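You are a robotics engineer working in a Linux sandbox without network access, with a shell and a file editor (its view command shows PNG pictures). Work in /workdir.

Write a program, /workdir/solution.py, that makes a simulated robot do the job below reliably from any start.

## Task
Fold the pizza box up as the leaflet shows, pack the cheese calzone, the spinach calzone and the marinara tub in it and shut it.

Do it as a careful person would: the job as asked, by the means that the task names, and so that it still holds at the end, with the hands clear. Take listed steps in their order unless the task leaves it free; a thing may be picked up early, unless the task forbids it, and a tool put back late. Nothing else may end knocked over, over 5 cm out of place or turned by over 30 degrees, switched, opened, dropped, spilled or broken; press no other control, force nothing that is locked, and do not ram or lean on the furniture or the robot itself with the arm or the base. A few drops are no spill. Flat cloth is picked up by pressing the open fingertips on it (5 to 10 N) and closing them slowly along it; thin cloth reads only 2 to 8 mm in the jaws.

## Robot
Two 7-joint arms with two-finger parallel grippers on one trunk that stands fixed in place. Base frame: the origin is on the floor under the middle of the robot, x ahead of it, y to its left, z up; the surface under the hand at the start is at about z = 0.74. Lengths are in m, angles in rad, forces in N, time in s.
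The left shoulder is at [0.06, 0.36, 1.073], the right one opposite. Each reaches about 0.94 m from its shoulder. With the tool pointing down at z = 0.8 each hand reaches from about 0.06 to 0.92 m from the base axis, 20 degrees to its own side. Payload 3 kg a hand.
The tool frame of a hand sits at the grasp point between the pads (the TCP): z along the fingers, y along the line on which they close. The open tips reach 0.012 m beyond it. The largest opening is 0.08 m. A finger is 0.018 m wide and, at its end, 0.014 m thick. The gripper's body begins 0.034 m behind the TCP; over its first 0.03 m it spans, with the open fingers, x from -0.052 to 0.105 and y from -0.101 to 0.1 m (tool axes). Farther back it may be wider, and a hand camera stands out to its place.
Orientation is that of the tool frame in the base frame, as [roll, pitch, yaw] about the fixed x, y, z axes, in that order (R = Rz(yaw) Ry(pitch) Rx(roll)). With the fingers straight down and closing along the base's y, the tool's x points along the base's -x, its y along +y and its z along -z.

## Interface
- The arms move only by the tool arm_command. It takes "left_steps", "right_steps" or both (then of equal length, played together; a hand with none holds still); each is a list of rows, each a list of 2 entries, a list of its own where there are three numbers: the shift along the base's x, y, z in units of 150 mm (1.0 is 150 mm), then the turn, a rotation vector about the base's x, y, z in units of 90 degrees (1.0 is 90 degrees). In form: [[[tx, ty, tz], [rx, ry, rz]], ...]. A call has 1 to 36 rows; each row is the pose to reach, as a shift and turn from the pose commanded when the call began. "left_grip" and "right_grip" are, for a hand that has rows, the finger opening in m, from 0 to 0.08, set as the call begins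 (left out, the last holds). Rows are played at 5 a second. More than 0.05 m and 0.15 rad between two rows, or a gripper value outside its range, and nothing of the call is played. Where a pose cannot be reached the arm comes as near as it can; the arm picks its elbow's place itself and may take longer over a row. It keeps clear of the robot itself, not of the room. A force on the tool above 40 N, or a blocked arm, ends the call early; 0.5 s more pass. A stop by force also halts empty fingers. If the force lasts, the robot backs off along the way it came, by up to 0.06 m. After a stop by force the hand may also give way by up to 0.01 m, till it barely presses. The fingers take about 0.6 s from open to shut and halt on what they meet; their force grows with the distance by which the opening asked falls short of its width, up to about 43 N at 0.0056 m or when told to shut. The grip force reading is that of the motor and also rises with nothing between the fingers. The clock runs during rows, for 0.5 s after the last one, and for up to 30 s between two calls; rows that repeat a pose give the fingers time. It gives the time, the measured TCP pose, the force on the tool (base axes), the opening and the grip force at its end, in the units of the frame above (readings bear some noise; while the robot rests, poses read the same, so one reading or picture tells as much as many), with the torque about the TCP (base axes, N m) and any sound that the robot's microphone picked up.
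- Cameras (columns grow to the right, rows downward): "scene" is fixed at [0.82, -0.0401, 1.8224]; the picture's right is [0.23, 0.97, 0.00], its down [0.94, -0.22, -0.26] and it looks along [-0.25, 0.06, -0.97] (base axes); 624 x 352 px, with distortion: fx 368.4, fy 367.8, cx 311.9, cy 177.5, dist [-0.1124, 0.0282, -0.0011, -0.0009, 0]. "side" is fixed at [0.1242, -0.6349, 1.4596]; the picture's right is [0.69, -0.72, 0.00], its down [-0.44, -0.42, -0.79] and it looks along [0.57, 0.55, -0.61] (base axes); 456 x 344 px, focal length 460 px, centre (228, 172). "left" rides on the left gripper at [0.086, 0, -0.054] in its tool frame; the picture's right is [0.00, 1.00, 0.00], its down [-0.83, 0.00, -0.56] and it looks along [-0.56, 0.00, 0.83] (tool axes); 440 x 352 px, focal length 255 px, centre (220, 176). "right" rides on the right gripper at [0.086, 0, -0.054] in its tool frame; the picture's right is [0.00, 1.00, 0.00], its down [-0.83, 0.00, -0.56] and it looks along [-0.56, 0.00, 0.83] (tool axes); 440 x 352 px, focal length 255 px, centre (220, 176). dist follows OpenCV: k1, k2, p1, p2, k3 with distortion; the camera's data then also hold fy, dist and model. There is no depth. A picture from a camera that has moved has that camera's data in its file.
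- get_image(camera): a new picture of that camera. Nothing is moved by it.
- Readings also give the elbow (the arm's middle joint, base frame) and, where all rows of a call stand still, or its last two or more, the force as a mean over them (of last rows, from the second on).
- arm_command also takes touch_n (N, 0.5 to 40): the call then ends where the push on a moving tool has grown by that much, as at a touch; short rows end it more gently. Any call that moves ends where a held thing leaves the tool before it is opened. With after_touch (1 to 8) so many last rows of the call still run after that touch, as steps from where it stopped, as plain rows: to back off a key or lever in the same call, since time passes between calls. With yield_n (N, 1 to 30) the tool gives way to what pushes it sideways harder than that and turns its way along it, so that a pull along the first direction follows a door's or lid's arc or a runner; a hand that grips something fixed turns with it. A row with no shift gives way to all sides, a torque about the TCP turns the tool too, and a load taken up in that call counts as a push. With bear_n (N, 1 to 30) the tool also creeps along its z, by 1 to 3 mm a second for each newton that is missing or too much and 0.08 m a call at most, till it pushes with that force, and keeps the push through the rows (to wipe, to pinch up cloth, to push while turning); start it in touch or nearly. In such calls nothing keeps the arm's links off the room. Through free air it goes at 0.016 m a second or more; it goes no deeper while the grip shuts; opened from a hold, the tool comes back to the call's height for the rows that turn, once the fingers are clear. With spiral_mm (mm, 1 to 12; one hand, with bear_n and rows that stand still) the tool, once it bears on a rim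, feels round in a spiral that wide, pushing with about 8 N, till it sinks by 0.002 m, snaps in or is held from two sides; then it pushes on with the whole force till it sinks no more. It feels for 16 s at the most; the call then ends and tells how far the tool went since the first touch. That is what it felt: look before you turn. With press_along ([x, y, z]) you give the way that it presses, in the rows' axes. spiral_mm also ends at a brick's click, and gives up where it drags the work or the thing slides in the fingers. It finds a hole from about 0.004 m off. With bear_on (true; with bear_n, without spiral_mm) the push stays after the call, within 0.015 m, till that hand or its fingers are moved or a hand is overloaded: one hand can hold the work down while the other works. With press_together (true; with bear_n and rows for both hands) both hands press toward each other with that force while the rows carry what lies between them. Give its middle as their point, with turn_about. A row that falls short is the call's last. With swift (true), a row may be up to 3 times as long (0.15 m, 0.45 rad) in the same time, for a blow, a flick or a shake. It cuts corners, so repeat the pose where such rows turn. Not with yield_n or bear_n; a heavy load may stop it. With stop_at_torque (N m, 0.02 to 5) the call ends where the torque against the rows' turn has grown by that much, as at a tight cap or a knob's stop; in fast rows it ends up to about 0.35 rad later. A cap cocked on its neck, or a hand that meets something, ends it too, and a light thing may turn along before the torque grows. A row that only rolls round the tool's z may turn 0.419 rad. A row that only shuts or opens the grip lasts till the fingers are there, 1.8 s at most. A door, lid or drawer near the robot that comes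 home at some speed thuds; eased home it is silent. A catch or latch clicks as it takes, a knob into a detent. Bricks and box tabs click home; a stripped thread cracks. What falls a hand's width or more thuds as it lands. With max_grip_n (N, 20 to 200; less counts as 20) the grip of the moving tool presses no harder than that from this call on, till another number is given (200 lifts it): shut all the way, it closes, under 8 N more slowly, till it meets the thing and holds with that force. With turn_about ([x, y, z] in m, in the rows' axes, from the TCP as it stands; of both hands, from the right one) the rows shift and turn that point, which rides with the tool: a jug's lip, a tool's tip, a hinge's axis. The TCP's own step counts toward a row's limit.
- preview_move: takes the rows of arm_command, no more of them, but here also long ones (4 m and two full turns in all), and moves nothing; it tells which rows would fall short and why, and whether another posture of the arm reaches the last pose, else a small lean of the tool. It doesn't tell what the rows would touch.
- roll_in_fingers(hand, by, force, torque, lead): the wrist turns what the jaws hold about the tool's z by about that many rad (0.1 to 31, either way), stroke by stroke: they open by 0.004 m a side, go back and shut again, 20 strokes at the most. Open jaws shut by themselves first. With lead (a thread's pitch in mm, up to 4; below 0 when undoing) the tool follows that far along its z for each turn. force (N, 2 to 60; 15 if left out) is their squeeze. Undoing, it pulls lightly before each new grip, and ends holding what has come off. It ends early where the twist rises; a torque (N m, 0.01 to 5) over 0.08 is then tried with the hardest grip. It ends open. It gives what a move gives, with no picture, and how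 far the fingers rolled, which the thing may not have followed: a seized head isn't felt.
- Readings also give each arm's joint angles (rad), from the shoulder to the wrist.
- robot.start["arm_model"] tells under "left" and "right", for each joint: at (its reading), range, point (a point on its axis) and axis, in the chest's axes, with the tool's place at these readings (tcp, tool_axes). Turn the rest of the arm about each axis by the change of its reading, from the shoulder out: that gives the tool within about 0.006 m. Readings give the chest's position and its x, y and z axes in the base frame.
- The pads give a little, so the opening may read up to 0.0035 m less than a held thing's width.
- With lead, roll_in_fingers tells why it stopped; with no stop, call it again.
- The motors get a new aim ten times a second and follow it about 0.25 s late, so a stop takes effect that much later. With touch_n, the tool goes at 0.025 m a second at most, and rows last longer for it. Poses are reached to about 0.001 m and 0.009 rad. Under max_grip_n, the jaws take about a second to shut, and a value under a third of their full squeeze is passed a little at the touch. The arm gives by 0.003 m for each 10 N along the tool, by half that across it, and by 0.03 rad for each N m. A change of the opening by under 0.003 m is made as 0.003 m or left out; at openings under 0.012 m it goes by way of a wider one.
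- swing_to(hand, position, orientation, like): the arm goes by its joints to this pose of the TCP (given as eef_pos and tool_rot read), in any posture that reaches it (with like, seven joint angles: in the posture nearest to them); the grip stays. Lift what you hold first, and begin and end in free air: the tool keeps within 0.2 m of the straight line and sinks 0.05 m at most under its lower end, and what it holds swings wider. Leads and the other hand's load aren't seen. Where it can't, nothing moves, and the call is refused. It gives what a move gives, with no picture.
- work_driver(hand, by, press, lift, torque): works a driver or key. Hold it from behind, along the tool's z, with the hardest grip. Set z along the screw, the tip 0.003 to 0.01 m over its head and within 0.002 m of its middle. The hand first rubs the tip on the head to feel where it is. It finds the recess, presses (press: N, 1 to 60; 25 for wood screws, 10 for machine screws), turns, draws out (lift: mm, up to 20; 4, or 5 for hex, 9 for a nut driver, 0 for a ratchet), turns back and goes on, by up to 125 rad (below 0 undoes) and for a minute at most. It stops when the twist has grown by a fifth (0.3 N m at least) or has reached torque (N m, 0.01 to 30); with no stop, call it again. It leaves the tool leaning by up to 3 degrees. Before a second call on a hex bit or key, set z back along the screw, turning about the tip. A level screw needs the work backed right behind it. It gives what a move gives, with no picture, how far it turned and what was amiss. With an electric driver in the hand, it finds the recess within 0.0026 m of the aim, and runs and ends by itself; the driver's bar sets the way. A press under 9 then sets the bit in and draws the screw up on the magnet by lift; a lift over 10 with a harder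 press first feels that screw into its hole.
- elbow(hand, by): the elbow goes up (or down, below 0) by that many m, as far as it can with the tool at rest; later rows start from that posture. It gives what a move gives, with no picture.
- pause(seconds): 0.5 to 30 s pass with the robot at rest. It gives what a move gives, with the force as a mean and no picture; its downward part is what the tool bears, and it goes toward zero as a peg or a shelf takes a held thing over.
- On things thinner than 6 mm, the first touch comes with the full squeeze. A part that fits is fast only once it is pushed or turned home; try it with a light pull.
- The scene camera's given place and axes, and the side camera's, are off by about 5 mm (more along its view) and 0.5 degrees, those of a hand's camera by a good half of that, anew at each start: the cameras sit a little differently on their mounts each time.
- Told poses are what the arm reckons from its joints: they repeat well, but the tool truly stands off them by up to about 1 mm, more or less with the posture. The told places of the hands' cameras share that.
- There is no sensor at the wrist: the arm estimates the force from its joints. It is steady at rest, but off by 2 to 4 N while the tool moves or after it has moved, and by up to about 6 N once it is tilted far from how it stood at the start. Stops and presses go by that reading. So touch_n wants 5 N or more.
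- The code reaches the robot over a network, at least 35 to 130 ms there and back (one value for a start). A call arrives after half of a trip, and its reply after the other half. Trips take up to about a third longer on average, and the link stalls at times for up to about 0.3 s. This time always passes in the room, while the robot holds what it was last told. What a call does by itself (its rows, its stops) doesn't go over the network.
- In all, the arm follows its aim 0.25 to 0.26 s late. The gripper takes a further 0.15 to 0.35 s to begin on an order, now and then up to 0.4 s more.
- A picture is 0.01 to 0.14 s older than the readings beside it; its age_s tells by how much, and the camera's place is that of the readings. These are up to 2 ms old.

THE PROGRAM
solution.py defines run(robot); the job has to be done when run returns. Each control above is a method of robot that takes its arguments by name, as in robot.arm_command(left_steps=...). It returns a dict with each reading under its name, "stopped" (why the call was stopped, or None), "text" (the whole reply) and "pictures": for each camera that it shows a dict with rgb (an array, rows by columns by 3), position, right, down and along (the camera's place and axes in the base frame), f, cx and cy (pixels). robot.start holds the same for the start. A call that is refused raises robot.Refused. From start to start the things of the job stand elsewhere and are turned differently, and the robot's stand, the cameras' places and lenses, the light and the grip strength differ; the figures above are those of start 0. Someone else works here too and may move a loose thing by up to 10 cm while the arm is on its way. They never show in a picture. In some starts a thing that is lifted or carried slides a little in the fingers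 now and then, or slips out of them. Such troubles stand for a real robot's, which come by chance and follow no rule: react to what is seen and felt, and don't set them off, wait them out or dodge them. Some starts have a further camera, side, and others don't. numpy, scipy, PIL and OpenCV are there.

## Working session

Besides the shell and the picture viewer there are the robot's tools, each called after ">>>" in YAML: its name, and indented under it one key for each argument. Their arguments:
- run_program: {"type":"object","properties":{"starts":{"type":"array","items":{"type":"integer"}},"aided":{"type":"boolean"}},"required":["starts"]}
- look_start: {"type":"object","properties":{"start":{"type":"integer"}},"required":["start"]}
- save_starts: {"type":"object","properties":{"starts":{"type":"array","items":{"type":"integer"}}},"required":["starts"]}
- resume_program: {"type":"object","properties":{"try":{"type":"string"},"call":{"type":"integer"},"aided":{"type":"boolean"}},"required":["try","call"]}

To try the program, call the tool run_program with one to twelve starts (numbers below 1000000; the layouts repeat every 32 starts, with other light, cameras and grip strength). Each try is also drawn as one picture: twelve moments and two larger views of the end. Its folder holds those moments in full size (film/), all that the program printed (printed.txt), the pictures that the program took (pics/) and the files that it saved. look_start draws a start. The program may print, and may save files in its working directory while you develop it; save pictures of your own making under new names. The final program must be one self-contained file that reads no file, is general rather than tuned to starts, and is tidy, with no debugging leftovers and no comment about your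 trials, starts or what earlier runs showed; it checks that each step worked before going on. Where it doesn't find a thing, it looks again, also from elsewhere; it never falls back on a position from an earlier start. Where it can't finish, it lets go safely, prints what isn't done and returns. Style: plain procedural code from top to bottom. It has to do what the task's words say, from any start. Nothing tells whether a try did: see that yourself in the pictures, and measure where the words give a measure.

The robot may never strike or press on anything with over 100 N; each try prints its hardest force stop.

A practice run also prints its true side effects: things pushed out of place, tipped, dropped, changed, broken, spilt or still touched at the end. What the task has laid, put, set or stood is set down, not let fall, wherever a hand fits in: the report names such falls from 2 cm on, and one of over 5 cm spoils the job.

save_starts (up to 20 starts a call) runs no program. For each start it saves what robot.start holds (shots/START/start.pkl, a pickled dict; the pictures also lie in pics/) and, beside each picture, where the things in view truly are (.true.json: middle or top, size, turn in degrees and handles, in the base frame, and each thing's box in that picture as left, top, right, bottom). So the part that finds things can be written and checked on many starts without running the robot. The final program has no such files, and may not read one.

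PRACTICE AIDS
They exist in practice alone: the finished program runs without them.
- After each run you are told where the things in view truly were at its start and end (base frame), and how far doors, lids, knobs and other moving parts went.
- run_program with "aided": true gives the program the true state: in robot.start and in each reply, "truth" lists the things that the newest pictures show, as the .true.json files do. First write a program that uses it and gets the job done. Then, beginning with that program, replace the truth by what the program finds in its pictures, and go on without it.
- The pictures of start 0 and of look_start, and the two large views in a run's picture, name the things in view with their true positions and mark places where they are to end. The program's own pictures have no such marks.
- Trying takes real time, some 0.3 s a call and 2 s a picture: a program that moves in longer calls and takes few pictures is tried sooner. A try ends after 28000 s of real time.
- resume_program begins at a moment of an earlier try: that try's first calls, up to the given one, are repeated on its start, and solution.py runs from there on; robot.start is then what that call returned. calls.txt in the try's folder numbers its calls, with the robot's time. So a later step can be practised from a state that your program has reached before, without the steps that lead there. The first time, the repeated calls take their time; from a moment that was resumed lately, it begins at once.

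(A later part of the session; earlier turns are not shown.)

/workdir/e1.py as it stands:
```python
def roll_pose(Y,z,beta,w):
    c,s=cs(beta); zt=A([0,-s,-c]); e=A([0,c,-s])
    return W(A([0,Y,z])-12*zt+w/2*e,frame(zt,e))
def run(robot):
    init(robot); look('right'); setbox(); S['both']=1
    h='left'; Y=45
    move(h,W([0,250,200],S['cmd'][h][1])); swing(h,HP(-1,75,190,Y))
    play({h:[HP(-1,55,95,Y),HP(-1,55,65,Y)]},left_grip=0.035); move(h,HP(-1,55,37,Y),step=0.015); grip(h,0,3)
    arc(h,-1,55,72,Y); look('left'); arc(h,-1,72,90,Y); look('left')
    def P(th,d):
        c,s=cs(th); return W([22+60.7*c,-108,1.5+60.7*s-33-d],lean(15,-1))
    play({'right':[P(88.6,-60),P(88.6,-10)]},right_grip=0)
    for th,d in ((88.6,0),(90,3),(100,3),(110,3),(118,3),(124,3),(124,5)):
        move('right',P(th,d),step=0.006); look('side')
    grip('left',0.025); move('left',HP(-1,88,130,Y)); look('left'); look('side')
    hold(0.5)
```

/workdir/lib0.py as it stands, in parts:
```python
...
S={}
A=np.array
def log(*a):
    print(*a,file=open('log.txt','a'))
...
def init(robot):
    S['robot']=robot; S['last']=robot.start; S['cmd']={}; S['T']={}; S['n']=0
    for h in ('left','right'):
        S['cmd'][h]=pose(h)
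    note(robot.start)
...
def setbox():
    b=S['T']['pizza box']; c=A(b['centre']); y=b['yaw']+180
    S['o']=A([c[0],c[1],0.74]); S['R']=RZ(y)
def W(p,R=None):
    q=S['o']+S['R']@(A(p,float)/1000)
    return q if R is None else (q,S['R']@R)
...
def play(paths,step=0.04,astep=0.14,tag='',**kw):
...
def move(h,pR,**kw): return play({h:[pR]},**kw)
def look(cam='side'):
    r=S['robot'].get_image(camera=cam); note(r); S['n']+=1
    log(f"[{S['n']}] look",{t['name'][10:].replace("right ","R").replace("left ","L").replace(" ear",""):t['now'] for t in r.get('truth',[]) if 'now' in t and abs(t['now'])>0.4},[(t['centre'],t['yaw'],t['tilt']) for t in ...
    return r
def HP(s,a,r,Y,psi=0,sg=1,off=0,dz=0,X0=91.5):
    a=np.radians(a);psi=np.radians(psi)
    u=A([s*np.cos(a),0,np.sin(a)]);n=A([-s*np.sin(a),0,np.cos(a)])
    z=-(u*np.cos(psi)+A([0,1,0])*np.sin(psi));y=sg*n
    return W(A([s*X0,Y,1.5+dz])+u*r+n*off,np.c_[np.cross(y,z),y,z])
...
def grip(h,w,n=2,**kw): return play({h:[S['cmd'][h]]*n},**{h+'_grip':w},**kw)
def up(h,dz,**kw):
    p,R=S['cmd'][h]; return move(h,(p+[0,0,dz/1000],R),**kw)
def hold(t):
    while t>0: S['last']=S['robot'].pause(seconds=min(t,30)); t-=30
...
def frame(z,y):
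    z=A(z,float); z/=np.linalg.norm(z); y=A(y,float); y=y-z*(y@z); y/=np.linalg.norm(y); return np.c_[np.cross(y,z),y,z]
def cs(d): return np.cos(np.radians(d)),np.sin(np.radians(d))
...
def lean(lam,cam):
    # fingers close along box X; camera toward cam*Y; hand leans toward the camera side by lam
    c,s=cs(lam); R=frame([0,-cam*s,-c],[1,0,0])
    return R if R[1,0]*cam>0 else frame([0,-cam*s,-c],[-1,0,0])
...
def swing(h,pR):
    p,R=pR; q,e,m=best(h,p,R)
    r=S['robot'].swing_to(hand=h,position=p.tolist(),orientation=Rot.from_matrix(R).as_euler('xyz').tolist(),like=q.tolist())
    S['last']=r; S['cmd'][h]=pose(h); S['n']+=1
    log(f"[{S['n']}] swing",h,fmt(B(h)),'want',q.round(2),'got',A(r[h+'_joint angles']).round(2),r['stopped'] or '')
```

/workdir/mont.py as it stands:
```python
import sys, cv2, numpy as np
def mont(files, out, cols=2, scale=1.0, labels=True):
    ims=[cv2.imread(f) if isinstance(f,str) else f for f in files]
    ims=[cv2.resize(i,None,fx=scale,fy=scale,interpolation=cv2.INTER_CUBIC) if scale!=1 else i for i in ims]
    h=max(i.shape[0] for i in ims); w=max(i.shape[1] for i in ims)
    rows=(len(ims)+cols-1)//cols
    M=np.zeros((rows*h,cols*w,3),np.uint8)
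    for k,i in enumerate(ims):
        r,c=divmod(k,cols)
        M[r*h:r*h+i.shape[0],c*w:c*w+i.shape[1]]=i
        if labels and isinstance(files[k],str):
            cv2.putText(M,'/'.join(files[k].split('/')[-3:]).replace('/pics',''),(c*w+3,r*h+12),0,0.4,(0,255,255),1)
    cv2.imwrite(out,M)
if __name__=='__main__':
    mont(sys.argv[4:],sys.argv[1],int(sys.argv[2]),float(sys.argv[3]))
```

>>> resume_program:
  try: "019_start27"
  call: 137
  aided: true

```text
start 27: the program crashed; ended at 425 s after 3 calls; force stops 0; side effects: none; picture: runs/023_start27/film.png
truly, at the start (base frame, m): pizza box middle [0.569, -0.17, 0.741], turned -179.0 degrees; cheese calzone middle [0.502, 0.194, 0.753], turned 73.0 degrees; pizza box inside top [0.569, -0.172, 0.743], turned -179.0 degrees; spinach calzone middle [0.688, 0.154, 0.753], turned 103.0 degrees; marinara tub middle [0.771, 0.033, 0.754], turned 139.0 degrees; pizza box right side middle [0.451, -0.172, 0.741], turned to -0.0 degrees (shut 90.0, open 0.0); pizza box right back ear middle [0.452, -0.294, 0.741], turned to 0.0 degrees (shut 90.0, open 0.0); pizza box back wall middle [0.571, -0.293, 0.741], turned to -0.0 degrees (shut 90.0, open 0.0); pizza box right front ear middle [0.45, -0.049, 0.741], turned to -0.0 degrees (shut 90.0, open 0.0); pizza box front wall middle [0.568, -0.047, 0.741], turned to -0.0 degrees (shut 90.0, open 0.0); pizza box left side middle [0.687, -0.169, 0.741], turned to 0.0 degrees (shut 90.0, open 0.0); pizza box left back ear middle [0.689, -0.291, 0.741], turned to 0.0 degrees (shut 90.0, open 0.0); pizza box lid middle [0.572, -0.411, 0.741], turned to 0.0 degrees (shut 90.0, open 0.0); pizza box right lid wing middle [0.464, -0.416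, 0.741], turned to 0.0 degrees (shut 90.0, open 0.0); pizza box wall top middle [0.567, -0.017, 0.741], turned to -0.0 degrees (shut 90.0, open 0.0); pizza box inner wall middle [0.567, 0.012, 0.741], turned to -0.0 degrees (shut 90.0, open 0.0)
truly, at the end (base frame, m): pizza box middle [0.518, -0.167, 0.741], turned 176.0 degrees; cheese calzone middle [0.502, 0.194, 0.753], turned 73.0 degrees; pizza box inside top [0.518, -0.169, 0.743], turned 176.0 degrees; spinach calzone middle [0.688, 0.154, 0.753], turned 103.0 degrees; marinara tub middle [0.771, 0.033, 0.754], turned 139.0 degrees; pizza box right back ear middle [0.425, -0.272, 0.777], turned to 54.6 degrees (shut 90.0, open 0.0); pizza box left back ear middle [0.599, -0.283, 0.777], turned to 54.6 degrees (shut 90.0, open 0.0); pizza box back wall middle [0.511, -0.291, 0.741], turned to 0.0 degrees (shut 90.0, open 0.0); pizza box right side middle [0.412, -0.161, 0.763], turned to 55.1 degrees (shut 90.0, open 0.0); pizza box left side middle [0.625, -0.174, 0.763], turned to 54.5 degrees (shut 90.0, open 0.0); pizza box inner wall middle [0.527, -0.025, 0.814], turned to 1.6 degrees (shut 90.0, open 0.0); pizza box front wall middle [0.525, -0.056, 0.763], turned to 55.1 degrees (shut 90.0, open 0.0); pizza box wall top middle [0.526, -0.039, 0.788], turned to 5.6 degrees (shut 90.0, open 0.0); pizza box right front ear middle [0.44, -0.058, 0.779], turned to 66.4 degrees (shut 90.0, open 0.0); pizza box left front ear middle [0.61, -0.068, 0.779], turned to 66.2 degrees (shut 90.0, open 0.0); pizza box lid middle [0.503, -0.408, 0.741], turned to -0.0 degrees (shut 90.0, open 0.0)
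truly, parts that move: pizza box right side turns from 90 (shut) to 0 (open) degrees: -0 at the start, -0 to 55.1 on the way, 55.1 at the end; pizza box right back ear turns from 90 (shut) to 0 (open) degrees: 0 at the start, 0 to 54.6 on the way, 54.6 at the end; pizza box back wall turns from 90 (shut) to 0 (open) degrees: -0 at the start, -0 to -0 on the way, 0 at the end; pizza box right front ear turns from 90 (shut) to 0 (open) degrees: -0 at the start, -0 to 66.4 on the way, 66.4 at the end; pizza box front wall turns from 90 (shut) to 0 (open) degrees: -0 at the start, -0 to 55.1 on the way, 55.1 at the end; pizza box left side turns from 90 (shut) to 0 (open) degrees: 0 at the start, 0 to 54.5 on the way, 54.5 at the end; pizza box left back ear turns from 90 (shut) to 0 (open) degrees: 0 at the start, 0 to 54.6 on the way, 54.6 at the end; pizza box lid turns from 90 (shut) to 0 (open) degrees: 0 at the start, 0 to 0 on the way, -0 at the end
Traceback (most recent call last):
  File "solution.py", line 146, in run
    move(h,W([0,250,200],S['cmd'][h][1])); swing(h,HP(-1,75,190,Y))
                                           ~~~~~^^^^^^^^^^^^^^^^^^^
  File "solution.py", line 137, in swing
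    r=S['robot'].swing_to(hand=h,position=p.tolist(),orientation=Rot.from_matrix(R).as_euler('xyz').tolist(),like=q.tolist())
Refused: it found no way there; nothing moved
```

```bash
cd /workdir; cat $(ls -d runs/*|tail -1)/log.txt; D=$(ls -d runs/*|tail -1); python3 mont.py m.png 2 1.3 $(ls $D/pics/*.png | tail -4); tail -3 $D/calls.txt | cut -c1-100
```

```text
[1] look {'inner wall': 1.6, 'Rback': 54.6, 'Lback': 54.6, 'Rside': 55.1, 'wall top': 5.6, 'Lside': 54.5, 'front wall': 55.1, 'Rfront': 66.4, 'Lfront': 66.2} [([0.518, -0.167, 0.741], 176.0, 0)]
[2]  L(-0.3 249.7 199.4) F(2.1 -1.3 0.8) op0.0/25.4 T(0.8 1.8 -0.3) r(-2.3 -41.7 107.5) F(-1.5 -1.4 -1.1) op69.5/0.1 T(0.4 -0.9 -2.1)  
137 423.9 s pause
138 423.9 s get_image
139 424.9 s arm_command
```

View /workdir/m.png

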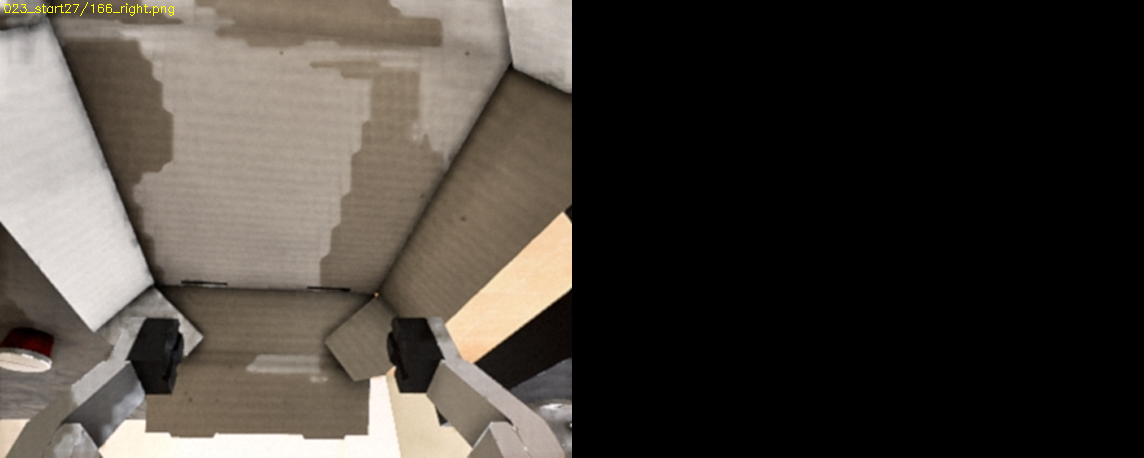

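```bash
cd /workdir; python3 - <<'E'
s=open('e1.py').read()
s=s.replace("move(h,W([0,250,200],S['cmd'][h][1])); swing(h,HP(-1,75,190,Y))","move('right',W([0,-160,130],lean(15,-1))); move(h,W([0,300,200],S['cmd'][h][1])); swing(h,W([0,300,200],lean(0,1))); move(h,HP(-1,75,170,Y))")
open('e1.py','w').write(s)
E
cat > last.sh <<'E'
#!/bin/bash
# usage: last.sh [n pictures] [cols] [scale]
cd /workdir; D=$(ls -d runs/*|tail -1); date; echo $D; cat $D/log.txt | cut -c1-${W:-300}; tail -1 $D/calls.txt
[ -n "$1" ] && python3 mont.py m.png ${2:-2} ${3:-1.2} $(ls $D/pics/*.png | tail -$1)
E
chmod +x last.sh; cat lib0.py e1.py > solution.py
```

```text
(no output)
```

>>> resume_program:
  try: "019_start27"
  call: 137
  aided: true

```text
start 27: the program ran to its end; ended at 451 s after 32 calls; force stops 0; side effects: pizza box right back ear is still touched; pizza box left back ear is still touched; picture: runs/024_start27/film.png
truly, at the start (base frame, m): pizza box middle [0.569, -0.17, 0.741], turned -179.0 degrees; cheese calzone middle [0.502, 0.194, 0.753], turned 73.0 degrees; pizza box inside top [0.569, -0.172, 0.743], turned -179.0 degrees; spinach calzone middle [0.688, 0.154, 0.753], turned 103.0 degrees; marinara tub middle [0.771, 0.033, 0.754], turned 139.0 degrees; pizza box right side middle [0.451, -0.172, 0.741], turned to -0.0 degrees (shut 90.0, open 0.0); pizza box right back ear middle [0.452, -0.294, 0.741], turned to 0.0 degrees (shut 90.0, open 0.0); pizza box back wall middle [0.571, -0.293, 0.741], turned to -0.0 degrees (shut 90.0, open 0.0); pizza box right front ear middle [0.45, -0.049, 0.741], turned to -0.0 degrees (shut 90.0, open 0.0); pizza box front wall middle [0.568, -0.047, 0.741], turned to -0.0 degrees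 (shut 90.0, open 0.0); pizza box left side middle [0.687, -0.169, 0.741], turned to 0.0 degrees (shut 90.0, open 0.0); pizza box left back ear middle [0.689, -0.291, 0.741], turned to 0.0 degrees (shut 90.0, open 0.0); pizza box lid middle [0.572, -0.411, 0.741], turned to 0.0 degrees (shut 90.0, open 0.0); pizza box right lid wing middle [0.464, -0.416, 0.741], turned to 0.0 degrees (shut 90.0, open 0.0); pizza box wall top middle [0.567, -0.017, 0.741], turned to -0.0 degrees (shut 90.0, open 0.0); pizza box inner wall middle [0.567, 0.012, 0.741], turned to -0.0 degrees (shut 90.0, open 0.0)
truly, at the end (base frame, m): pizza box middle [0.519, -0.168, 0.745], turned 176.0 degrees; cheese calzone middle [0.502, 0.194, 0.753], turned 73.0 degrees; pizza box inside top [0.519, -0.169, 0.747], turned 176.0 degrees; spinach calzone middle [0.688, 0.154, 0.753], turned 103.0 degrees; marinara tub middle [0.771, 0.033, 0.754], turned 139.0 degrees; pizza box back wall middle [0.51, -0.29, 0.741], turned to 2.3 degrees (shut 90.0, open 0.0); pizza box right back ear middle [0.442, -0.274, 0.768], turned to 52.0 degrees (shut 90.0, open 0.0); pizza box left back ear middle [0.579, -0.284, 0.768], turned to 54.1 degrees (shut 90.0, open 0.0); pizza box right side middle [0.427, -0.162, 0.772], turned to 89.3 degrees (shut 90.0, open 0.0); pizza box right front ear middle [0.463, -0.069, 0.776], turned to 86.7 degrees (shut 90.0, open 0.0); pizza box lid middle [0.501, -0.408, 0.742], turned to -0.1 degrees (shut 90.0, open 0.0); pizza box left side middle [0.61, -0.175, 0.772], turned to 88.9 degrees (shut 90.0, open 0.0); pizza box inner wall middle [0.529, -0.023, 0.82], turned to 1.6 degrees (shut 90.0, open 0.0); pizza box wall top middle [0.528, -0.037, 0.794], turned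 to 5.6 degrees (shut 90.0, open 0.0); pizza box front wall middle [0.527, -0.055, 0.77], turned to 50.4 degrees (shut 90.0, open 0.0); pizza box right lid wing middle [0.393, -0.404, 0.741], turned to 0.0 degrees (shut 90.0, open 0.0)
truly, parts that move: pizza box right side turns from 90 (shut) to 0 (open) degrees: -0 at the start, -0 to 89.4 on the way, 89.3 at the end; pizza box right back ear turns from 90 (shut) to 0 (open) degrees: 0 at the start, 0 to 54.6 on the way, 52 at the end; pizza box back wall turns from 90 (shut) to 0 (open) degrees: -0 at the start, -0 to 2.3 on the way, 2.3 at the end; pizza box right front ear turns from 90 (shut) to 0 (open) degrees: -0 at the start, -0 to 86.7 on the way, 86.7 at the end; pizza box front wall turns from 90 (shut) to 0 (open) degrees: -0 at the start, -0 to 55.1 on the way, 50.4 at the end; pizza box left side turns from 90 (shut) to 0 (open) degrees: 0 at the start, 0 to 89.1 on the way, 88.9 at the end; pizza box left back ear turns from 90 (shut) to 0 (open) degrees: 0 at the start, 0 to 54.6 on the way, 54.1 at the end; pizza box lid turns from 90 (shut) to 0 (open) degrees: 0 at the start, -0.1 to 0 on the way, -0.1 at the end
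```

```bash
cd /workdir; ./last.sh 4
```

```text
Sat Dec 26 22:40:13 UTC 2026
runs/024_start27
[1] look {'inner wall': 1.6, 'Rback': 54.6, 'Lback': 54.6, 'Rside': 55.1, 'wall top': 5.6, 'Lside': 54.5, 'front wall': 55.1, 'Rfront': 66.4, 'Lfront': 66.2} [([0.518, -0.167, 0.741], 176.0, 0)]
[2]  l(-25.9 229.6 142.6) F(1.6 1.6 0.4) op0.0/24.9 T(-0.4 0.8 0.6) R(-0.9 -160.5 130.7) F(-0.5 0.7 -0.6) op69.5/0.0 T(-2.4 0.6 -2.5)  
[3]  L(-0.6 300.5 199.9) F(2.7 -0.4 1.2) op0.0/25.3 T(1.2 2.2 -1.3) r(-0.5 -159.3 130.7) F(-0.8 0.0 -0.6) op69.5/0.1 T(-1.9 -0.5 -0.3)  
[4] swing left (-0.0 300.1 200.3) want [ 0.17  0.14  0.28  2.27 -0.05  0.74 -1.16] got [ 0.25  0.13  0.2   2.27 -0.04  0.74 -1.16] 
[5]  L(-135.6 44.6 165.6) F(-0.7 -0.4 1.8) op0.0/25.0 T(-1.0 -0.9 -0.4) r(-0.5 -159.5 130.6) F(-0.9 -1.0 0.4) op69.5/0.1 T(-0.0 -1.3 -1.3)  
[6]  L(-128.7 44.8 54.2) F(1.6 -0.5 1.8) op35.1/0.0 T(-1.5 4.4 2.2) r(-0.3 -159.7 130.4) F(-0.8 -1.0 0.6) op69.5/0.0 T(-1.1 -0.9 0.0)  
[7]  L(-112.8 44.7 31.5) F(0.2 0.8 2.0) op35.1/0.1 T(-1.7 0.2 -0.6) r(-0.2 -159.7 130.2) F(-1.1 -1.5 0.7) op69.5/0.2 T(-1.7 -0.6 -1.2)  
[8]  L(-112.4 44.9 31.7) F(0.9 0.9 2.5) op2.7/31.9 T(-2.7 0.3 0.2) r(-0.1 -159.7 130.2) F(-1.0 -1.5 0.6) op69.5/0.1 T(-1.7 -0.5 -1.2)  
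[9] a72 L(-102.9 44.5 36.5) F(-0.0 1.9 1.3) op2.7/31.6 T(-3.0 -0.2 -0.8) r(-0.2 -159.7 130.2) F(-1.0 -1.5 0.6) op69.5/0.1 T(-1.6 -0.5 -1.2)  
[10] look {'Rside': 71.3, 'Rfront': 73.2, 'front wall': 51.5, 'Rback': 54.6, 'wall top': 5.6, 'Lback': 54.6, 'inner wall': 1.6, 'Llid wing': 0.9} [([0.518, -0.169, 0.741], 176.0, 0)]
[11] a90 L(-91.9 44.5 38.5) F(1.7 1.9 2.8) op2.7/32.7 T(-2.2 -1.5 -0.2) r(-0.2 -159.7 130.2) F(-1.1 -1.6 0.7) op69.5/0.1 T(-0.7 -0.6 -1.7)  
[12] look {'Rside': 89.0, 'Rfront': 86.4, 'front wall': 51.1, 'wall top': 5.6, 'Rback': 54.6, 'Lback': 54.6, 'inner wall': 1.6, 'Lfront': 63.1, 'Llid wing': 0.9} [([0.518, -0.169, 0.741], 176.0, 0)]
[13]  l(-91.4 44.6 38.6) F(2.7 1.6 1.8) op2.7/31.7 T(-2.8 -0.8 -0.8) R(23.8 -107.7 39.4) F(-1.2 -1.0 -1.2) op0.0/24.5 T(0.6 -1.8 -0.6)  
[14]  l(-91.5 44.8 38.6) F(2.4 2.2 1.8) op2.7/31.9 T(-2.7 -1.3 -0.6) R(24.8 -108.6 32.1) F(-2.0 -2.6 5.7) op0.0/25.5 T(-2.3 -3.0 -0.5)  
[15] look {'Rside': 89.0, 'Rfront': 86.4, 'Lback': 52.8, 'Rback': 54.6, 'front wall': 51.1, 'wall top': 5.6, 'Lside': 55.3, 'inner wall': 1.6, 'Llid wing': 0.9, 'Lfront': 63.5} [([0.518, -0.168, 0.742], 176.0, 0)]
[16]  l(-91.6 44.8 38.6) F(2.1 2.6 1.8) op2.7/31.9 T(-1.5 -1.7 0.2) R(23.3 -109.8 30.2) F(-1.7 -2.9 7.5) op0.0/24.3 T(-3.3 -2.3 -1.5)  
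[17] look {'Rside': 89.0, 'Rfront': 86.5, 'Lback': 50.6, 'Rback': 54.6, 'front wall': 51.0, 'wall top': 5.6, 'Lside': 58.5, 'inner wall': 1.6, 'Llid wing': 0.9, 'Lfront': 65.0} [([0.518, -0.168, 0.742], 176.0, 0)]
[18]  l(-91.6 44.8 38.6) F(1.5 2.6 1.7) op2.7/31.7 T(-2.5 -1.8 0.0) R(12.1 -108.2 26.9) F(1.1 -1.8 3.4) op0.0/24.7 T(1.0 -3.4 -1.3)  
[19] look {'Rside': 89.0, 'Rfront': 86.5, 'Lback': 52.6, 'Rback': 54.6, 'front wall': 50.8, 'wall top': 5.6, 'Lside': 68.2, 'inner wall': 1.6, 'Llid wing': 0.9, 'Lfront': 70.8} [([0.518, -0.168, 0.742], 176.0, 0)]
[20]  l(-91.5 44.8 38.7) F(1.6 2.6 1.7) op2.7/31.9 T(-1.5 -1.5 0.6) R(2.5 -107.9 25.0) F(1.5 -0.2 2.6) op0.0/25.1 T(-0.8 -0.7 -1.3)  
[21] look {'Rside': 89.1, 'Rfront': 86.5, 'Rback': 54.6, 'Lback': 53.8, 'front wall': 50.4, 'wall top': 5.6, 'inner wall': 1.6, 'Lside': 76.9, 'Lfront': 76.8, 'Llid wing': 0.9} [([0.518, -0.168, 0.742], 176.0, 0)]
[22]  l(-91.5 44.8 38.7) F(1.9 2.5 1.9) op2.7/32.1 T(-1.6 -1.3 0.6) R(-5.7 -108.1 21.5) F(1.2 -0.6 3.2) op0.0/24.9 T(-0.4 -1.4 -0.5)  
[23] look {'Rside': 89.1, 'Rfront': 86.5, 'Rback': 54.6, 'Lback': 54.4, 'front wall': 50.4, 'wall top': 5.6, 'inner wall': 1.6, 'Lside': 85.3, 'Lfront': 83.4} [([0.518, -0.168, 0.742], 176.0, 0)]
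[24]  l(-91.5 44.9 38.8) F(2.1 2.9 2.1) op2.7/32.1 T(-1.5 -1.5 0.2) R(-9.6 -108.7 20.1) F(3.7 -2.2 7.6) op0.0/24.9 T(1.7 2.6 1.4)  
[25] look {'Rside': 89.1, 'Rfront': 86.5, 'Rback': 52.3, 'Lback': 54.4, 'front wall': 50.4, 'wall top': 5.6, 'inner wall': 1.6, 'Lside': 88.8, 'Lfront': 86.2} [([0.519, -0.168, 0.742], 176.0, 0)]
[26]  l(-91.4 44.8 39.1) F(2.8 2.5 2.4) op2.7/32.1 T(-0.4 -1.0 0.1) R(-9.6 -109.0 19.9) F(2.8 -2.1 13.4) op0.0/25.0 T(1.1 3.0 1.2)  
[27] look {'Rside': 89.2, 'Rfront': 86.6, 'Rback': 52.1, 'Lback': 54.1, 'front wall': 50.4, 'wall top': 5.6, 'inner wall': 1.6, 'Lside': 88.9, 'Lfront': 86.3} [([0.518, -0.168, 0.742], 176.0, 0)]
[28]  L(-91.5 45.0 38.7) F(2.1 1.0 0.3) op24.8/0.0 T(0.8 -2.3 -0.1) r(-9.6 -110.2 19.4) F(1.1 -5.3 11.5) op0.0/25.4 T(0.7 2.2 1.8)  
[29]  L(-96.7 45.4 131.2) F(0.6 1.2 0.1) op24.8/0.0 T(-1.3 -2.0 -0.6) r(-9.8 -110.3 19.3) F(0.5 -5.6 11.2) op0.0/25.0 T(1.5 3.2 2.3)  
[30] look {'back wall': 2.2, 'Rback': 52.0, 'Lback': 54.1, 'Rside': 89.3, 'Rfront': 86.7, 'Lside': 88.9, 'inner wall': 1.6, 'wall top': 5.6, 'front wall': 50.4, 'Llid wing': 0.9} [([0.519, -0.168, 0.745], 176.0, 2)]
[31] look {'back wall': 2.3, 'Rback': 52.0, 'Lback': 54.1, 'Rside': 89.3, 'Rfront': 86.7, 'Lside': 88.9, 'inner wall': 1.6, 'wall top': 5.6, 'front wall': 50.4, 'Llid wing': 0.9} [([0.519, -0.168, 0.745], 176.0, 2)]
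169 451.2 s pause
```

View /workdir/m.png

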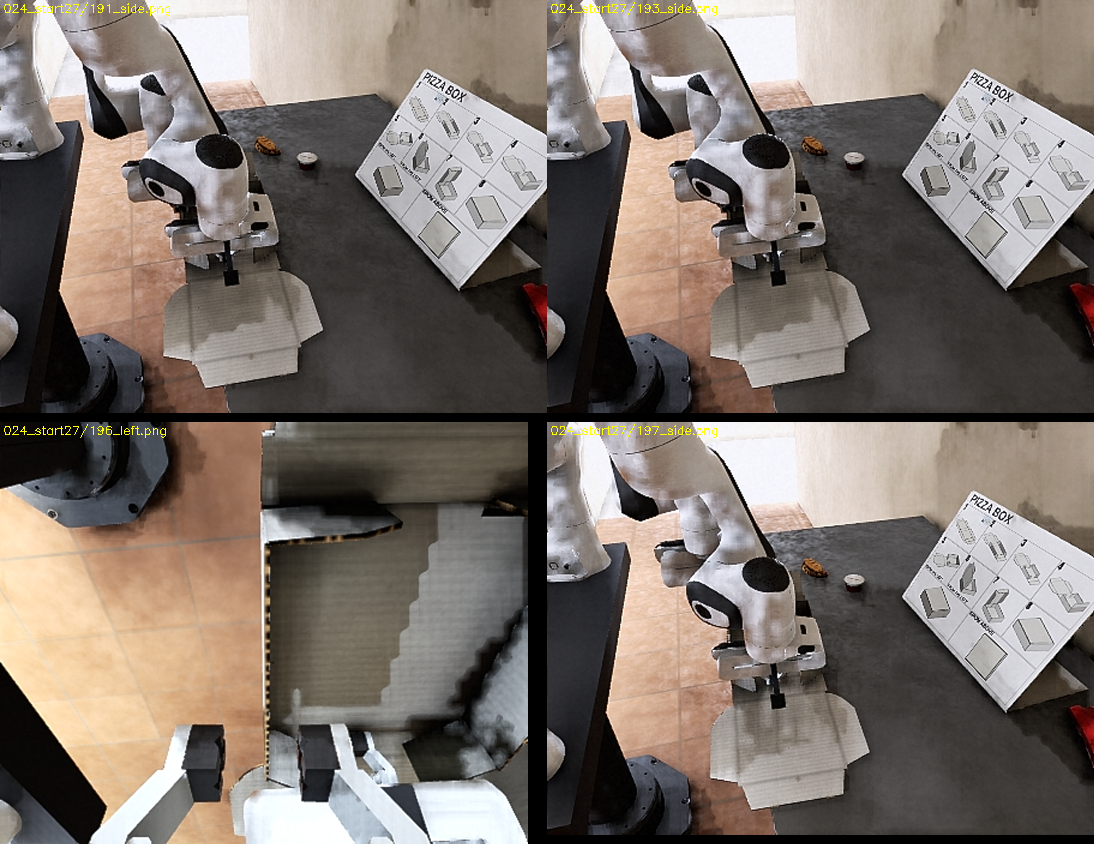

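```bash
cd /workdir; cp e1.py stageE.py
cat > e1.py <<'E'
def roll_pose(Y,z,beta,w):
    c,s=cs(beta); zt=A([0,-s,-c]); e=A([0,c,-s])
    return W(A([0,Y,z])-12*zt+w/2*e,frame(zt,e))
def run(robot):
    init(robot); look('left'); setbox(); S['both']=1
    up('right',-6)
    h='left'; w=40
    play({h:[W([-60,130,170],S['cmd'][h][1]),roll_pose(200,150,25,w),roll_pose(200,90,25,w),roll_pose(190,72,25,w)]},left_grip=w/1000); look('left')
    for Y,z in ((140,84),(110,88),(88,84),(72,75),(63,63)):
        move(h,roll_pose(Y,z,25,w),step=0.012); look('left')
    for beta,z in ((17,48),(8,35),(0,22)):
        move(h,roll_pose(99-w*cs(beta)[0],z,beta,w),step=0.006,astep=0.06); look('left')
    for w in (33,26,19,13):
        play({h:[roll_pose(98.5-w,22,0,w)]*2},left_grip=w/1000); look('left')
    play({h:[roll_pose(88.3,22,0,9.8)]*5},left_grip=0,max_grip_n=25); look('left')
    grip(h,0.03); up(h,90); look('left'); hold(0.5); up('right',90); look('right'); look('side'); hold(0.5)
E
cat lib0.py e1.py > solution.py
```

```text
(no output)
```

>>> resume_program:
  try: "024_start27"
  call: 169
  aided: true

```text
start 27: the program ran to its end; ended at 480 s after 38 calls; force stops 0; side effects: none; picture: runs/025_start27/film.png
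truly, at the start (base frame, m): pizza box middle [0.569, -0.17, 0.741], turned -179.0 degrees; cheese calzone middle [0.502, 0.194, 0.753], turned 73.0 degrees; pizza box inside top [0.569, -0.172, 0.743], turned -179.0 degrees; spinach calzone middle [0.688, 0.154, 0.753], turned 103.0 degrees; marinara tub middle [0.771, 0.033, 0.754], turned 139.0 degrees; pizza box right side middle [0.451, -0.172, 0.741], turned to -0.0 degrees (shut 90.0, open 0.0); pizza box right back ear middle [0.452, -0.294, 0.741], turned to 0.0 degrees (shut 90.0, open 0.0); pizza box back wall middle [0.571, -0.293, 0.741], turned to -0.0 degrees (shut 90.0, open 0.0); pizza box right front ear middle [0.45, -0.049, 0.741], turned to -0.0 degrees (shut 90.0, open 0.0); pizza box front wall middle [0.568, -0.047, 0.741], turned to -0.0 degrees (shut 90.0, open 0.0); pizza box left side middle [0.687, -0.169, 0.741], turned to 0.0 degrees (shut 90.0, open 0.0); pizza box left back ear middle [0.689, -0.291, 0.741], turned to 0.0 degrees (shut 90.0, open 0.0); pizza box lid middle [0.572, -0.411, 0.741], turned to 0.0 degrees (shut 90.0, open 0.0); pizza box right lid wing middle [0.464, -0.416, 0.741], turned to 0.0 degrees (shut 90.0, open 0.0); pizza box wall top middle [0.567, -0.017, 0.741], turned to -0.0 degrees (shut 90.0, open 0.0); pizza box inner wall middle [0.567, 0.012, 0.741], turned to -0.0 degrees (shut 90.0, open 0.0)
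truly, at the end (base frame, m): pizza box middle [0.522, -0.152, 0.742], turned 176.0 degrees; cheese calzone middle [0.502, 0.194, 0.753], turned 73.0 degrees; pizza box inside top [0.522, -0.154, 0.743], turned 176.0 degrees; spinach calzone middle [0.688, 0.154, 0.753], turned 103.0 degrees; marinara tub middle [0.771, 0.033, 0.754], turned 139.0 degrees; pizza box inner wall middle [0.53, -0.045, 0.808], turned to 35.3 degrees (shut 90.0, open 0.0); pizza box wall top middle [0.531, -0.025, 0.787], turned to 50.5 degrees (shut 90.0, open 0.0); pizza box right back ear middle [0.433, -0.259, 0.775], turned to 49.4 degrees (shut 90.0, open 0.0); pizza box front wall middle [0.53, -0.04, 0.763], turned to 52.8 degrees (shut 90.0, open 0.0); pizza box back wall middle [0.514, -0.275, 0.742], turned to -0.1 degrees (shut 90.0, open 0.0); pizza box right front ear middle [0.452, -0.046, 0.777], turned to 74.5 degrees (shut 90.0, open 0.0); pizza box left front ear middle [0.606, -0.056, 0.777], turned to 74.5 degrees (shut 90.0, open 0.0); pizza box left back ear middle [0.596, -0.268, 0.775], turned to 52.3 degrees (shut 90.0, open 0.0); pizza box lid middle [0.506, -0.393, 0.741], turned to 0.1 degrees (shut 90.0, open 0.0); pizza box right side middle [0.42, -0.145, 0.766], turned to 65.1 degrees (shut 90.0, open 0.0); pizza box left side middle [0.625, -0.159, 0.766], turned to 65.2 degrees (shut 90.0, open 0.0)
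truly, parts that move: pizza box right side turns from 90 (shut) to 0 (open) degrees: -0 at the start, -0 to 91.5 on the way, 65.1 at the end; pizza box right back ear turns from 90 (shut) to 0 (open) degrees: 0 at the start, 0 to 54.6 on the way, 49.4 at the end; pizza box back wall turns from 90 (shut) to 0 (open) degrees: -0 at the start, -0.1 to 4.8 on the way, -0.1 at the end; pizza box right front ear turns from 90 (shut) to 0 (open) degrees: -0 at the start, -0 to 90.1 on the way, 74.5 at the end; pizza box front wall turns from 90 (shut) to 0 (open) degrees: -0 at the start, -0 to 90.5 on the way, 52.8 at the end; pizza box left side turns from 90 (shut) to 0 (open) degrees: 0 at the start, 0 to 90.6 on the way, 65.2 at the end; pizza box left back ear turns from 90 (shut) to 0 (open) degrees: 0 at the start, 0 to 54.6 on the way, 52.3 at the end; pizza box lid turns from 90 (shut) to 0 (open) degrees: 0 at the start, -0.4 to 0.1 on the way, 0.1 at the end
```

```bash
cd /workdir; ./last.sh 12 4 0.8
```

```text
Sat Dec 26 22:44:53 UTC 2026
runs/025_start27
[1] look {'back wall': 2.3, 'Rback': 52.0, 'Lback': 54.1, 'Rside': 89.3, 'Rfront': 86.7, 'Lside': 88.9, 'inner wall': 1.6, 'wall top': 5.6, 'front wall': 50.4} [([0.519, -0.168, 0.745], 176.0, 2)]
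[2]  l(-97.2 45.8 131.5) F(0.3 1.5 0.7) op24.8/0.1 T(-0.5 -1.3 -0.9) R(-10.2 -110.2 18.3) F(-1.3 -7.0 23.7) op0.0/25.2 T(-0.2 2.0 0.1)  
[3]  L(-0.0 213.6 74.0) F(2.9 -0.1 -0.4) op39.7/0.0 T(-0.7 2.6 -0.5) r(-10.4 -110.3 18.1) F(-2.0 -7.4 24.4) op0.0/24.8 T(-0.2 2.8 0.3)  
[4] look {'back wall': 4.0, 'Rback': 52.3, 'inner wall': 1.6, 'Lback': 53.9, 'wall top': 5.6, 'front wall': 50.4, 'Rside': 89.6, 'Rfront': 86.9, 'Lfront': 86.2, 'Lside': 88.7} [([0.519, -0.167, 0.748], 176.0, 4)]
[5]  L(-0.2 163.6 86.6) F(2.3 1.6 2.2) op39.7/0.1 T(-1.3 2.0 -2.5) r(-10.4 -110.3 18.1) F(-1.4 -7.0 24.2) op0.0/25.0 T(-0.3 3.0 -0.2)  
[6] look {'back wall': 4.0, 'inner wall': 1.9, 'wall top': 7.6, 'Rback': 52.3, 'front wall': 63.5, 'Lback': 53.9, 'Rfront': 87.9, 'Lfront': 87.5, 'Rside': 89.6, 'Lside': 88.8} [([0.519, -0.167, 0.748], 176.0, 4)]
[7]  L(-0.5 133.3 90.5) F(0.6 1.2 0.2) op39.5/0.1 T(-1.9 -0.6 0.7) r(-10.6 -110.5 18.0) F(-1.9 -7.7 23.8) op0.0/25.3 T(0.1 3.2 -0.1)  
[8] look {'back wall': 4.3, 'wall top': 8.0, 'inner wall': 2.1, 'Rback': 52.3, 'front wall': 84.3, 'Lback': 53.9, 'Rfront': 89.2, 'Lfront': 89.2, 'Rside': 89.4, 'Lside': 89.0} [([0.519, -0.167, 0.749], 176.0, 4)]
[9]  L(-0.4 113.4 87.3) F(-1.1 5.6 3.0) op38.9/0.1 T(-0.3 -0.3 -1.4) r(-11.0 -110.7 18.0) F(-2.2 -8.2 23.7) op0.0/24.9 T(1.0 3.9 0.7)  
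[10] look {'back wall': 4.8, 'wall top': 24.5, 'inner wall': 11.4, 'front wall': 90.5, 'Rback': 52.4, 'Lback': 54.3, 'Rfront': 90.1, 'Lfront': 90.1, 'Rside': 89.1, 'Lside': 89.1} [([0.519, -0.167, 0.749], 176.0, 5)]
[11]  L(1.3 97.5 79.8) F(1.0 5.8 4.5) op39.1/0.0 T(-1.1 2.1 -0.8) r(-10.1 -110.1 18.5) F(-1.0 -7.2 23.9) op0.0/25.0 T(0.8 2.7 -0.8)  
[12] look {'wall top': 52.8, 'back wall': 3.6, 'inner wall': 9.7, 'front wall': 90.5, 'Rback': 52.3, 'Lfront': 90.1, 'Rfront': 90.1, 'Lback': 53.6, 'Rside': 89.8, 'Lside': 89.0} [([0.519, -0.167, 0.747], 176.0, 3)]
[13]  L(0.8 87.2 67.5) F(1.5 3.3 5.6) op39.5/0.1 T(-1.5 1.9 -0.3) r(-9.7 -108.8 18.6) F(-0.3 -4.6 24.6) op0.0/25.4 T(-1.1 -0.4 -0.2)  
[14] look {'wall top': 69.4, 'inner wall': 11.7, 'back wall': 1.2, 'front wall': 90.5, 'Rback': 50.3, 'Rfront': 90.0, 'Lfront': 90.1, 'Lback': 52.0, 'Rside': 91.5, 'Lside': 89.5} [([0.519, -0.167, 0.743], 176.0, 1)]
[15]  L(0.3 83.9 56.2) F(2.3 4.0 6.1) op39.9/1.1 T(0.2 1.5 0.4) r(-10.2 -108.2 18.8) F(-0.7 -3.6 25.0) op0.0/25.0 T(-0.5 -0.8 -1.2)  
[16] look {'wall top': 88.8, 'inner wall': 11.7, 'front wall': 90.5, 'Rback': 49.8, 'Rfront': 90.0, 'Lfront': 90.0, 'Lback': 51.5, 'Rside': 91.5, 'Lside': 90.1} [([0.519, -0.167, 0.741], 176.0, 0)]
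[17]  L(1.0 81.2 47.4) F(1.8 4.3 9.6) op40.1/1.9 T(-0.8 0.7 0.0) r(-10.3 -108.3 18.8) F(0.2 -3.2 24.7) op0.0/25.1 T(-0.6 -0.1 -1.1)  
[18] look {'inner wall': 19.1, 'wall top': 98.5, 'front wall': 90.5, 'Rback': 49.7, 'Lfront': 90.0, 'Rfront': 90.0, 'Lback': 51.4, 'Rside': 91.5, 'Lside': 90.3} [([0.519, -0.167, 0.741], 176.0, 0)]
[19]  L(0.5 79.1 36.9) F(2.5 1.7 7.6) op40.3/2.2 T(0.4 0.1 -1.0) r(-10.4 -108.3 18.8) F(-0.6 -3.9 25.3) op0.0/24.8 T(-0.5 -0.6 -1.4)  
[20] look {'inner wall': 35.1, 'front wall': 90.5, 'wall top': 98.4, 'Rback': 49.6, 'Rfront': 90.0, 'Lfront': 90.0, 'Lback': 51.3, 'Rside': 91.5, 'Lside': 90.4} [([0.519, -0.167, 0.741], 176.0, 0)]
[21]  L(0.7 83.3 35.5) F(3.0 4.7 6.9) op31.9/4.5 T(-0.3 -0.8 -1.1) r(-10.5 -108.4 18.7) F(-0.9 -4.5 24.9) op0.0/25.3 T(-0.3 -0.3 -1.1)  
[22] look {'inner wall': 45.4, 'front wall': 90.5, 'wall top': 98.1, 'Rback': 49.5, 'Rfront': 90.0, 'Lfront': 90.0, 'Lback': 51.2, 'Rside': 91.5, 'Lside': 90.6} [([0.519, -0.167, 0.741], 176.0, 0)]
[23]  L(-0.3 85.8 34.6) F(1.6 1.3 1.8) op26.0/3.9 T(-1.7 0.1 -0.5) r(-10.6 -108.3 19.1) F(-1.1 -0.9 2.2) op0.0/25.1 T(1.6 2.7 -1.1) stopped in row 2 (left hand): the held thing left the tool;  
[24] look {'inner wall': 53.9, 'front wall': 90.4, 'wall top': 97.9, 'Rback': 49.7, 'Rfront': 90.0, 'Lfront': 90.0, 'Lback': 51.6, 'Rside': 91.4, 'Lside': 90.6} [([0.518, -0.168, 0.742], 176.0, 0)]
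[25]  L(1.2 88.7 34.9) F(3.3 0.1 3.1) op21.0/7.7 T(-5.5 -0.6 -0.6) r(-10.5 -108.4 19.2) F(-1.3 -0.6 1.1) op0.0/25.0 T(0.9 -0.8 -1.6)  
[26] look {'inner wall': 62.8, 'front wall': 89.2, 'wall top': 96.7, 'Rback': 50.6, 'Rfront': 89.6, 'Lfront': 89.6, 'Lback': 52.9, 'Rside': 91.1, 'Lside': 90.2} [([0.519, -0.168, 0.741], 175.0, 0)]
[27]  L(0.5 91.3 35.7) F(2.7 -0.9 5.5) op19.1/25.9 T(-8.5 2.1 0.5) r(-10.3 -108.5 19.4) F(-1.5 -0.4 2.6) op0.0/24.9 T(-0.4 -0.6 -0.3)  
[28] look {'inner wall': 70.4, 'front wall': 88.9, 'wall top': 91.6, 'Rback': 50.1, 'Rfront': 89.6, 'Lfront': 89.5, 'Lback': 52.7, 'Rside': 90.2, 'Lside': 89.3} [([0.519, -0.166, 0.741], 176.0, 0)]
[29]  L(0.6 91.5 35.7) F(2.6 -1.7 5.7) op19.1/24.9 T(-8.6 2.3 0.8) r(-10.2 -108.4 19.4) F(-1.1 0.1 2.5) op0.0/24.8 T(-0.5 -0.8 -0.4)  
[30] look {'inner wall': 71.4, 'front wall': 88.9, 'wall top': 90.8, 'Rback': 50.1, 'Rfront': 89.6, 'Lfront': 89.5, 'Lback': 52.7, 'Rside': 90.3, 'Lside': 89.2} [([0.519, -0.166, 0.741], 176.0, 0)]
[31]  L(0.3 91.6 36.0) F(1.1 -0.0 3.9) op30.0/1.0 T(-2.5 0.9 0.4) r(-10.0 -108.6 19.4) F(-1.0 -0.5 2.3) op0.0/25.1 T(-0.5 -1.1 -0.1)  
[32]  L(0.8 93.9 124.0) F(0.9 0.9 0.9) op29.6/0.1 T(-0.4 -0.8 -0.7) r(-9.9 -108.7 19.3) F(-1.0 -0.4 0.5) op0.0/25.4 T(-1.0 1.1 -2.1)  
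[33] look {'back wall': 4.4, 'inner wall': 38.2, 'Rback': 48.6, 'wall top': 54.9, 'Lback': 52.4, 'front wall': 55.0, 'Rfront': 81.1, 'Lfront': 79.3, 'Rside': 80.6, 'Lside': 78.0} [([0.522, -0.152, 0.749], 176.0, 4)]
[34]  l(1.2 93.4 123.9) F(0.7 1.3 0.8) op29.6/0.2 T(-1.3 -0.5 0.3) R(-10.4 -109.2 107.7) F(-0.7 -1.8 -1.0) op0.0/25.1 T(1.7 -0.5 -1.8)  
[35] look {'inner wall': 35.3, 'wall top': 50.5, 'Rback': 49.4, 'front wall': 52.8, 'Rfront': 74.5, 'Lfront': 74.5, 'Lback': 52.3, 'Rside': 65.1, 'Lside': 65.2} [([0.522, -0.152, 0.742], 176.0, 0)]
[36] look {'inner wall': 35.3, 'wall top': 50.5, 'Rback': 49.4, 'front wall': 52.8, 'Rfront': 74.5, 'Lfront': 74.5, 'Lback': 52.3, 'Rside': 65.1, 'Lside': 65.2} [([0.522, -0.152, 0.742], 176.0, 0)]
207 479.9 s pause
```

View /workdir/m.png

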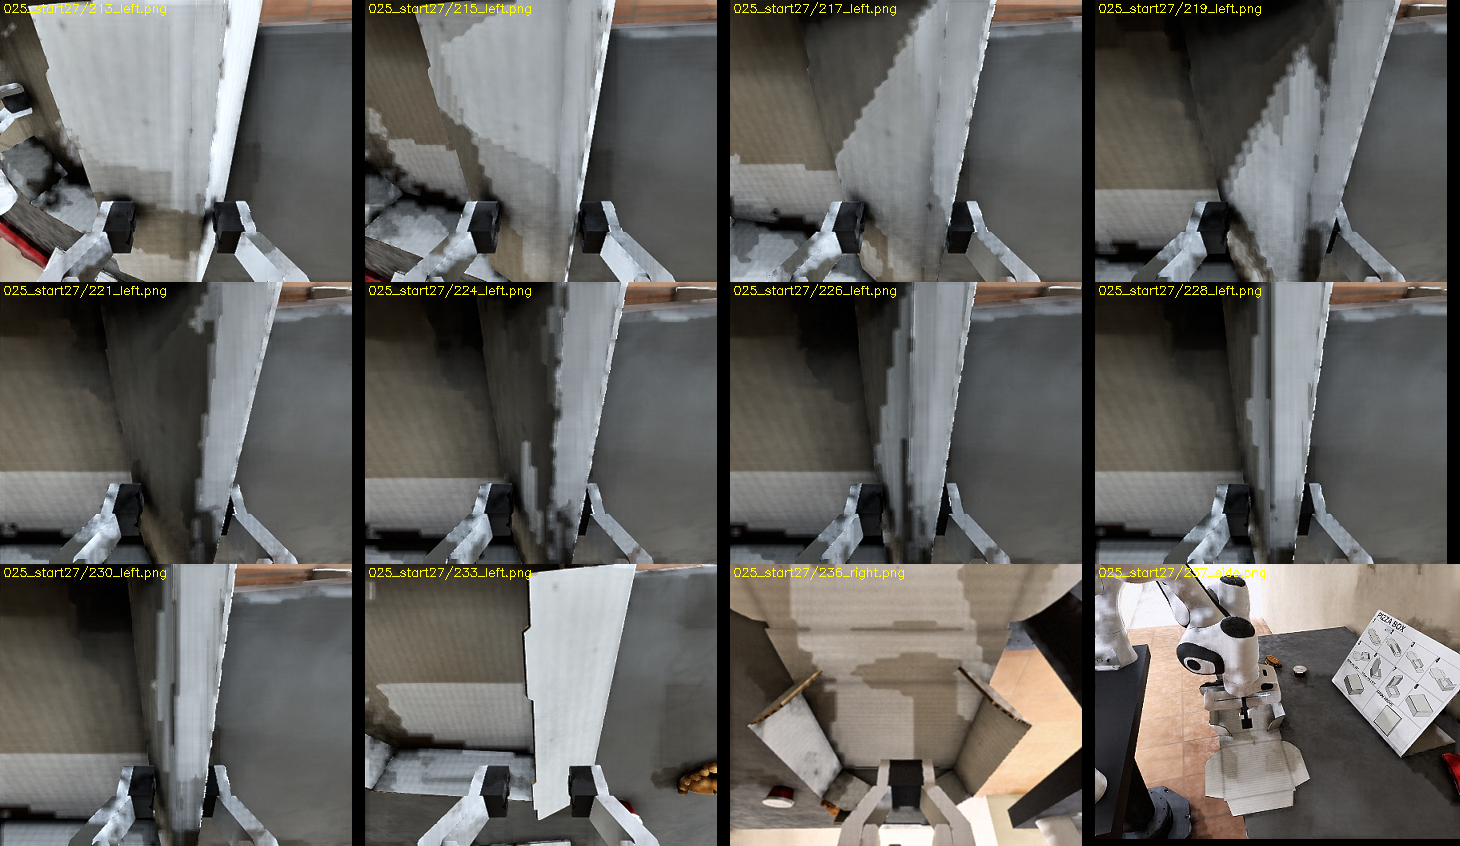

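```bash
cd /workdir; cp e1.py stageF0.py
cat > e1.py <<'E'
def sq(beta,w,z=22):
    c,s=cs(beta); zt=A([0,-s,-c]); e=A([0,c,-s])
    return W(A([0,98.1+17*max(0,-s),z])-12*zt-w/2*e,frame(zt,e))
def run(robot):
    init(robot); look('left'); setbox(); S['both']=1
    h='left'
    for b,w in ((-5,33),(-10,26)):
        play({h:[sq(b,w)]*2},left_grip=w/1000); look('left')
    play({h:[sq(-10,20)]*5},left_grip=0,max_grip_n=30); look('left')
    for b,w in ((-5,17),(0,14),(5,11),(10,10),(0,10)):
        play({h:[sq(b,w)]*3},astep=0.03); look('left')
    play({h:[sq(0,10)]*5},left_grip=0,max_grip_n=200); look('left')
    grip(h,0.03); up(h,90); look('left'); hold(0.5); up('right',90); look('right'); look('side'); hold(0.5)
E
cat lib0.py e1.py > solution.py
```

```text
(no output)
```

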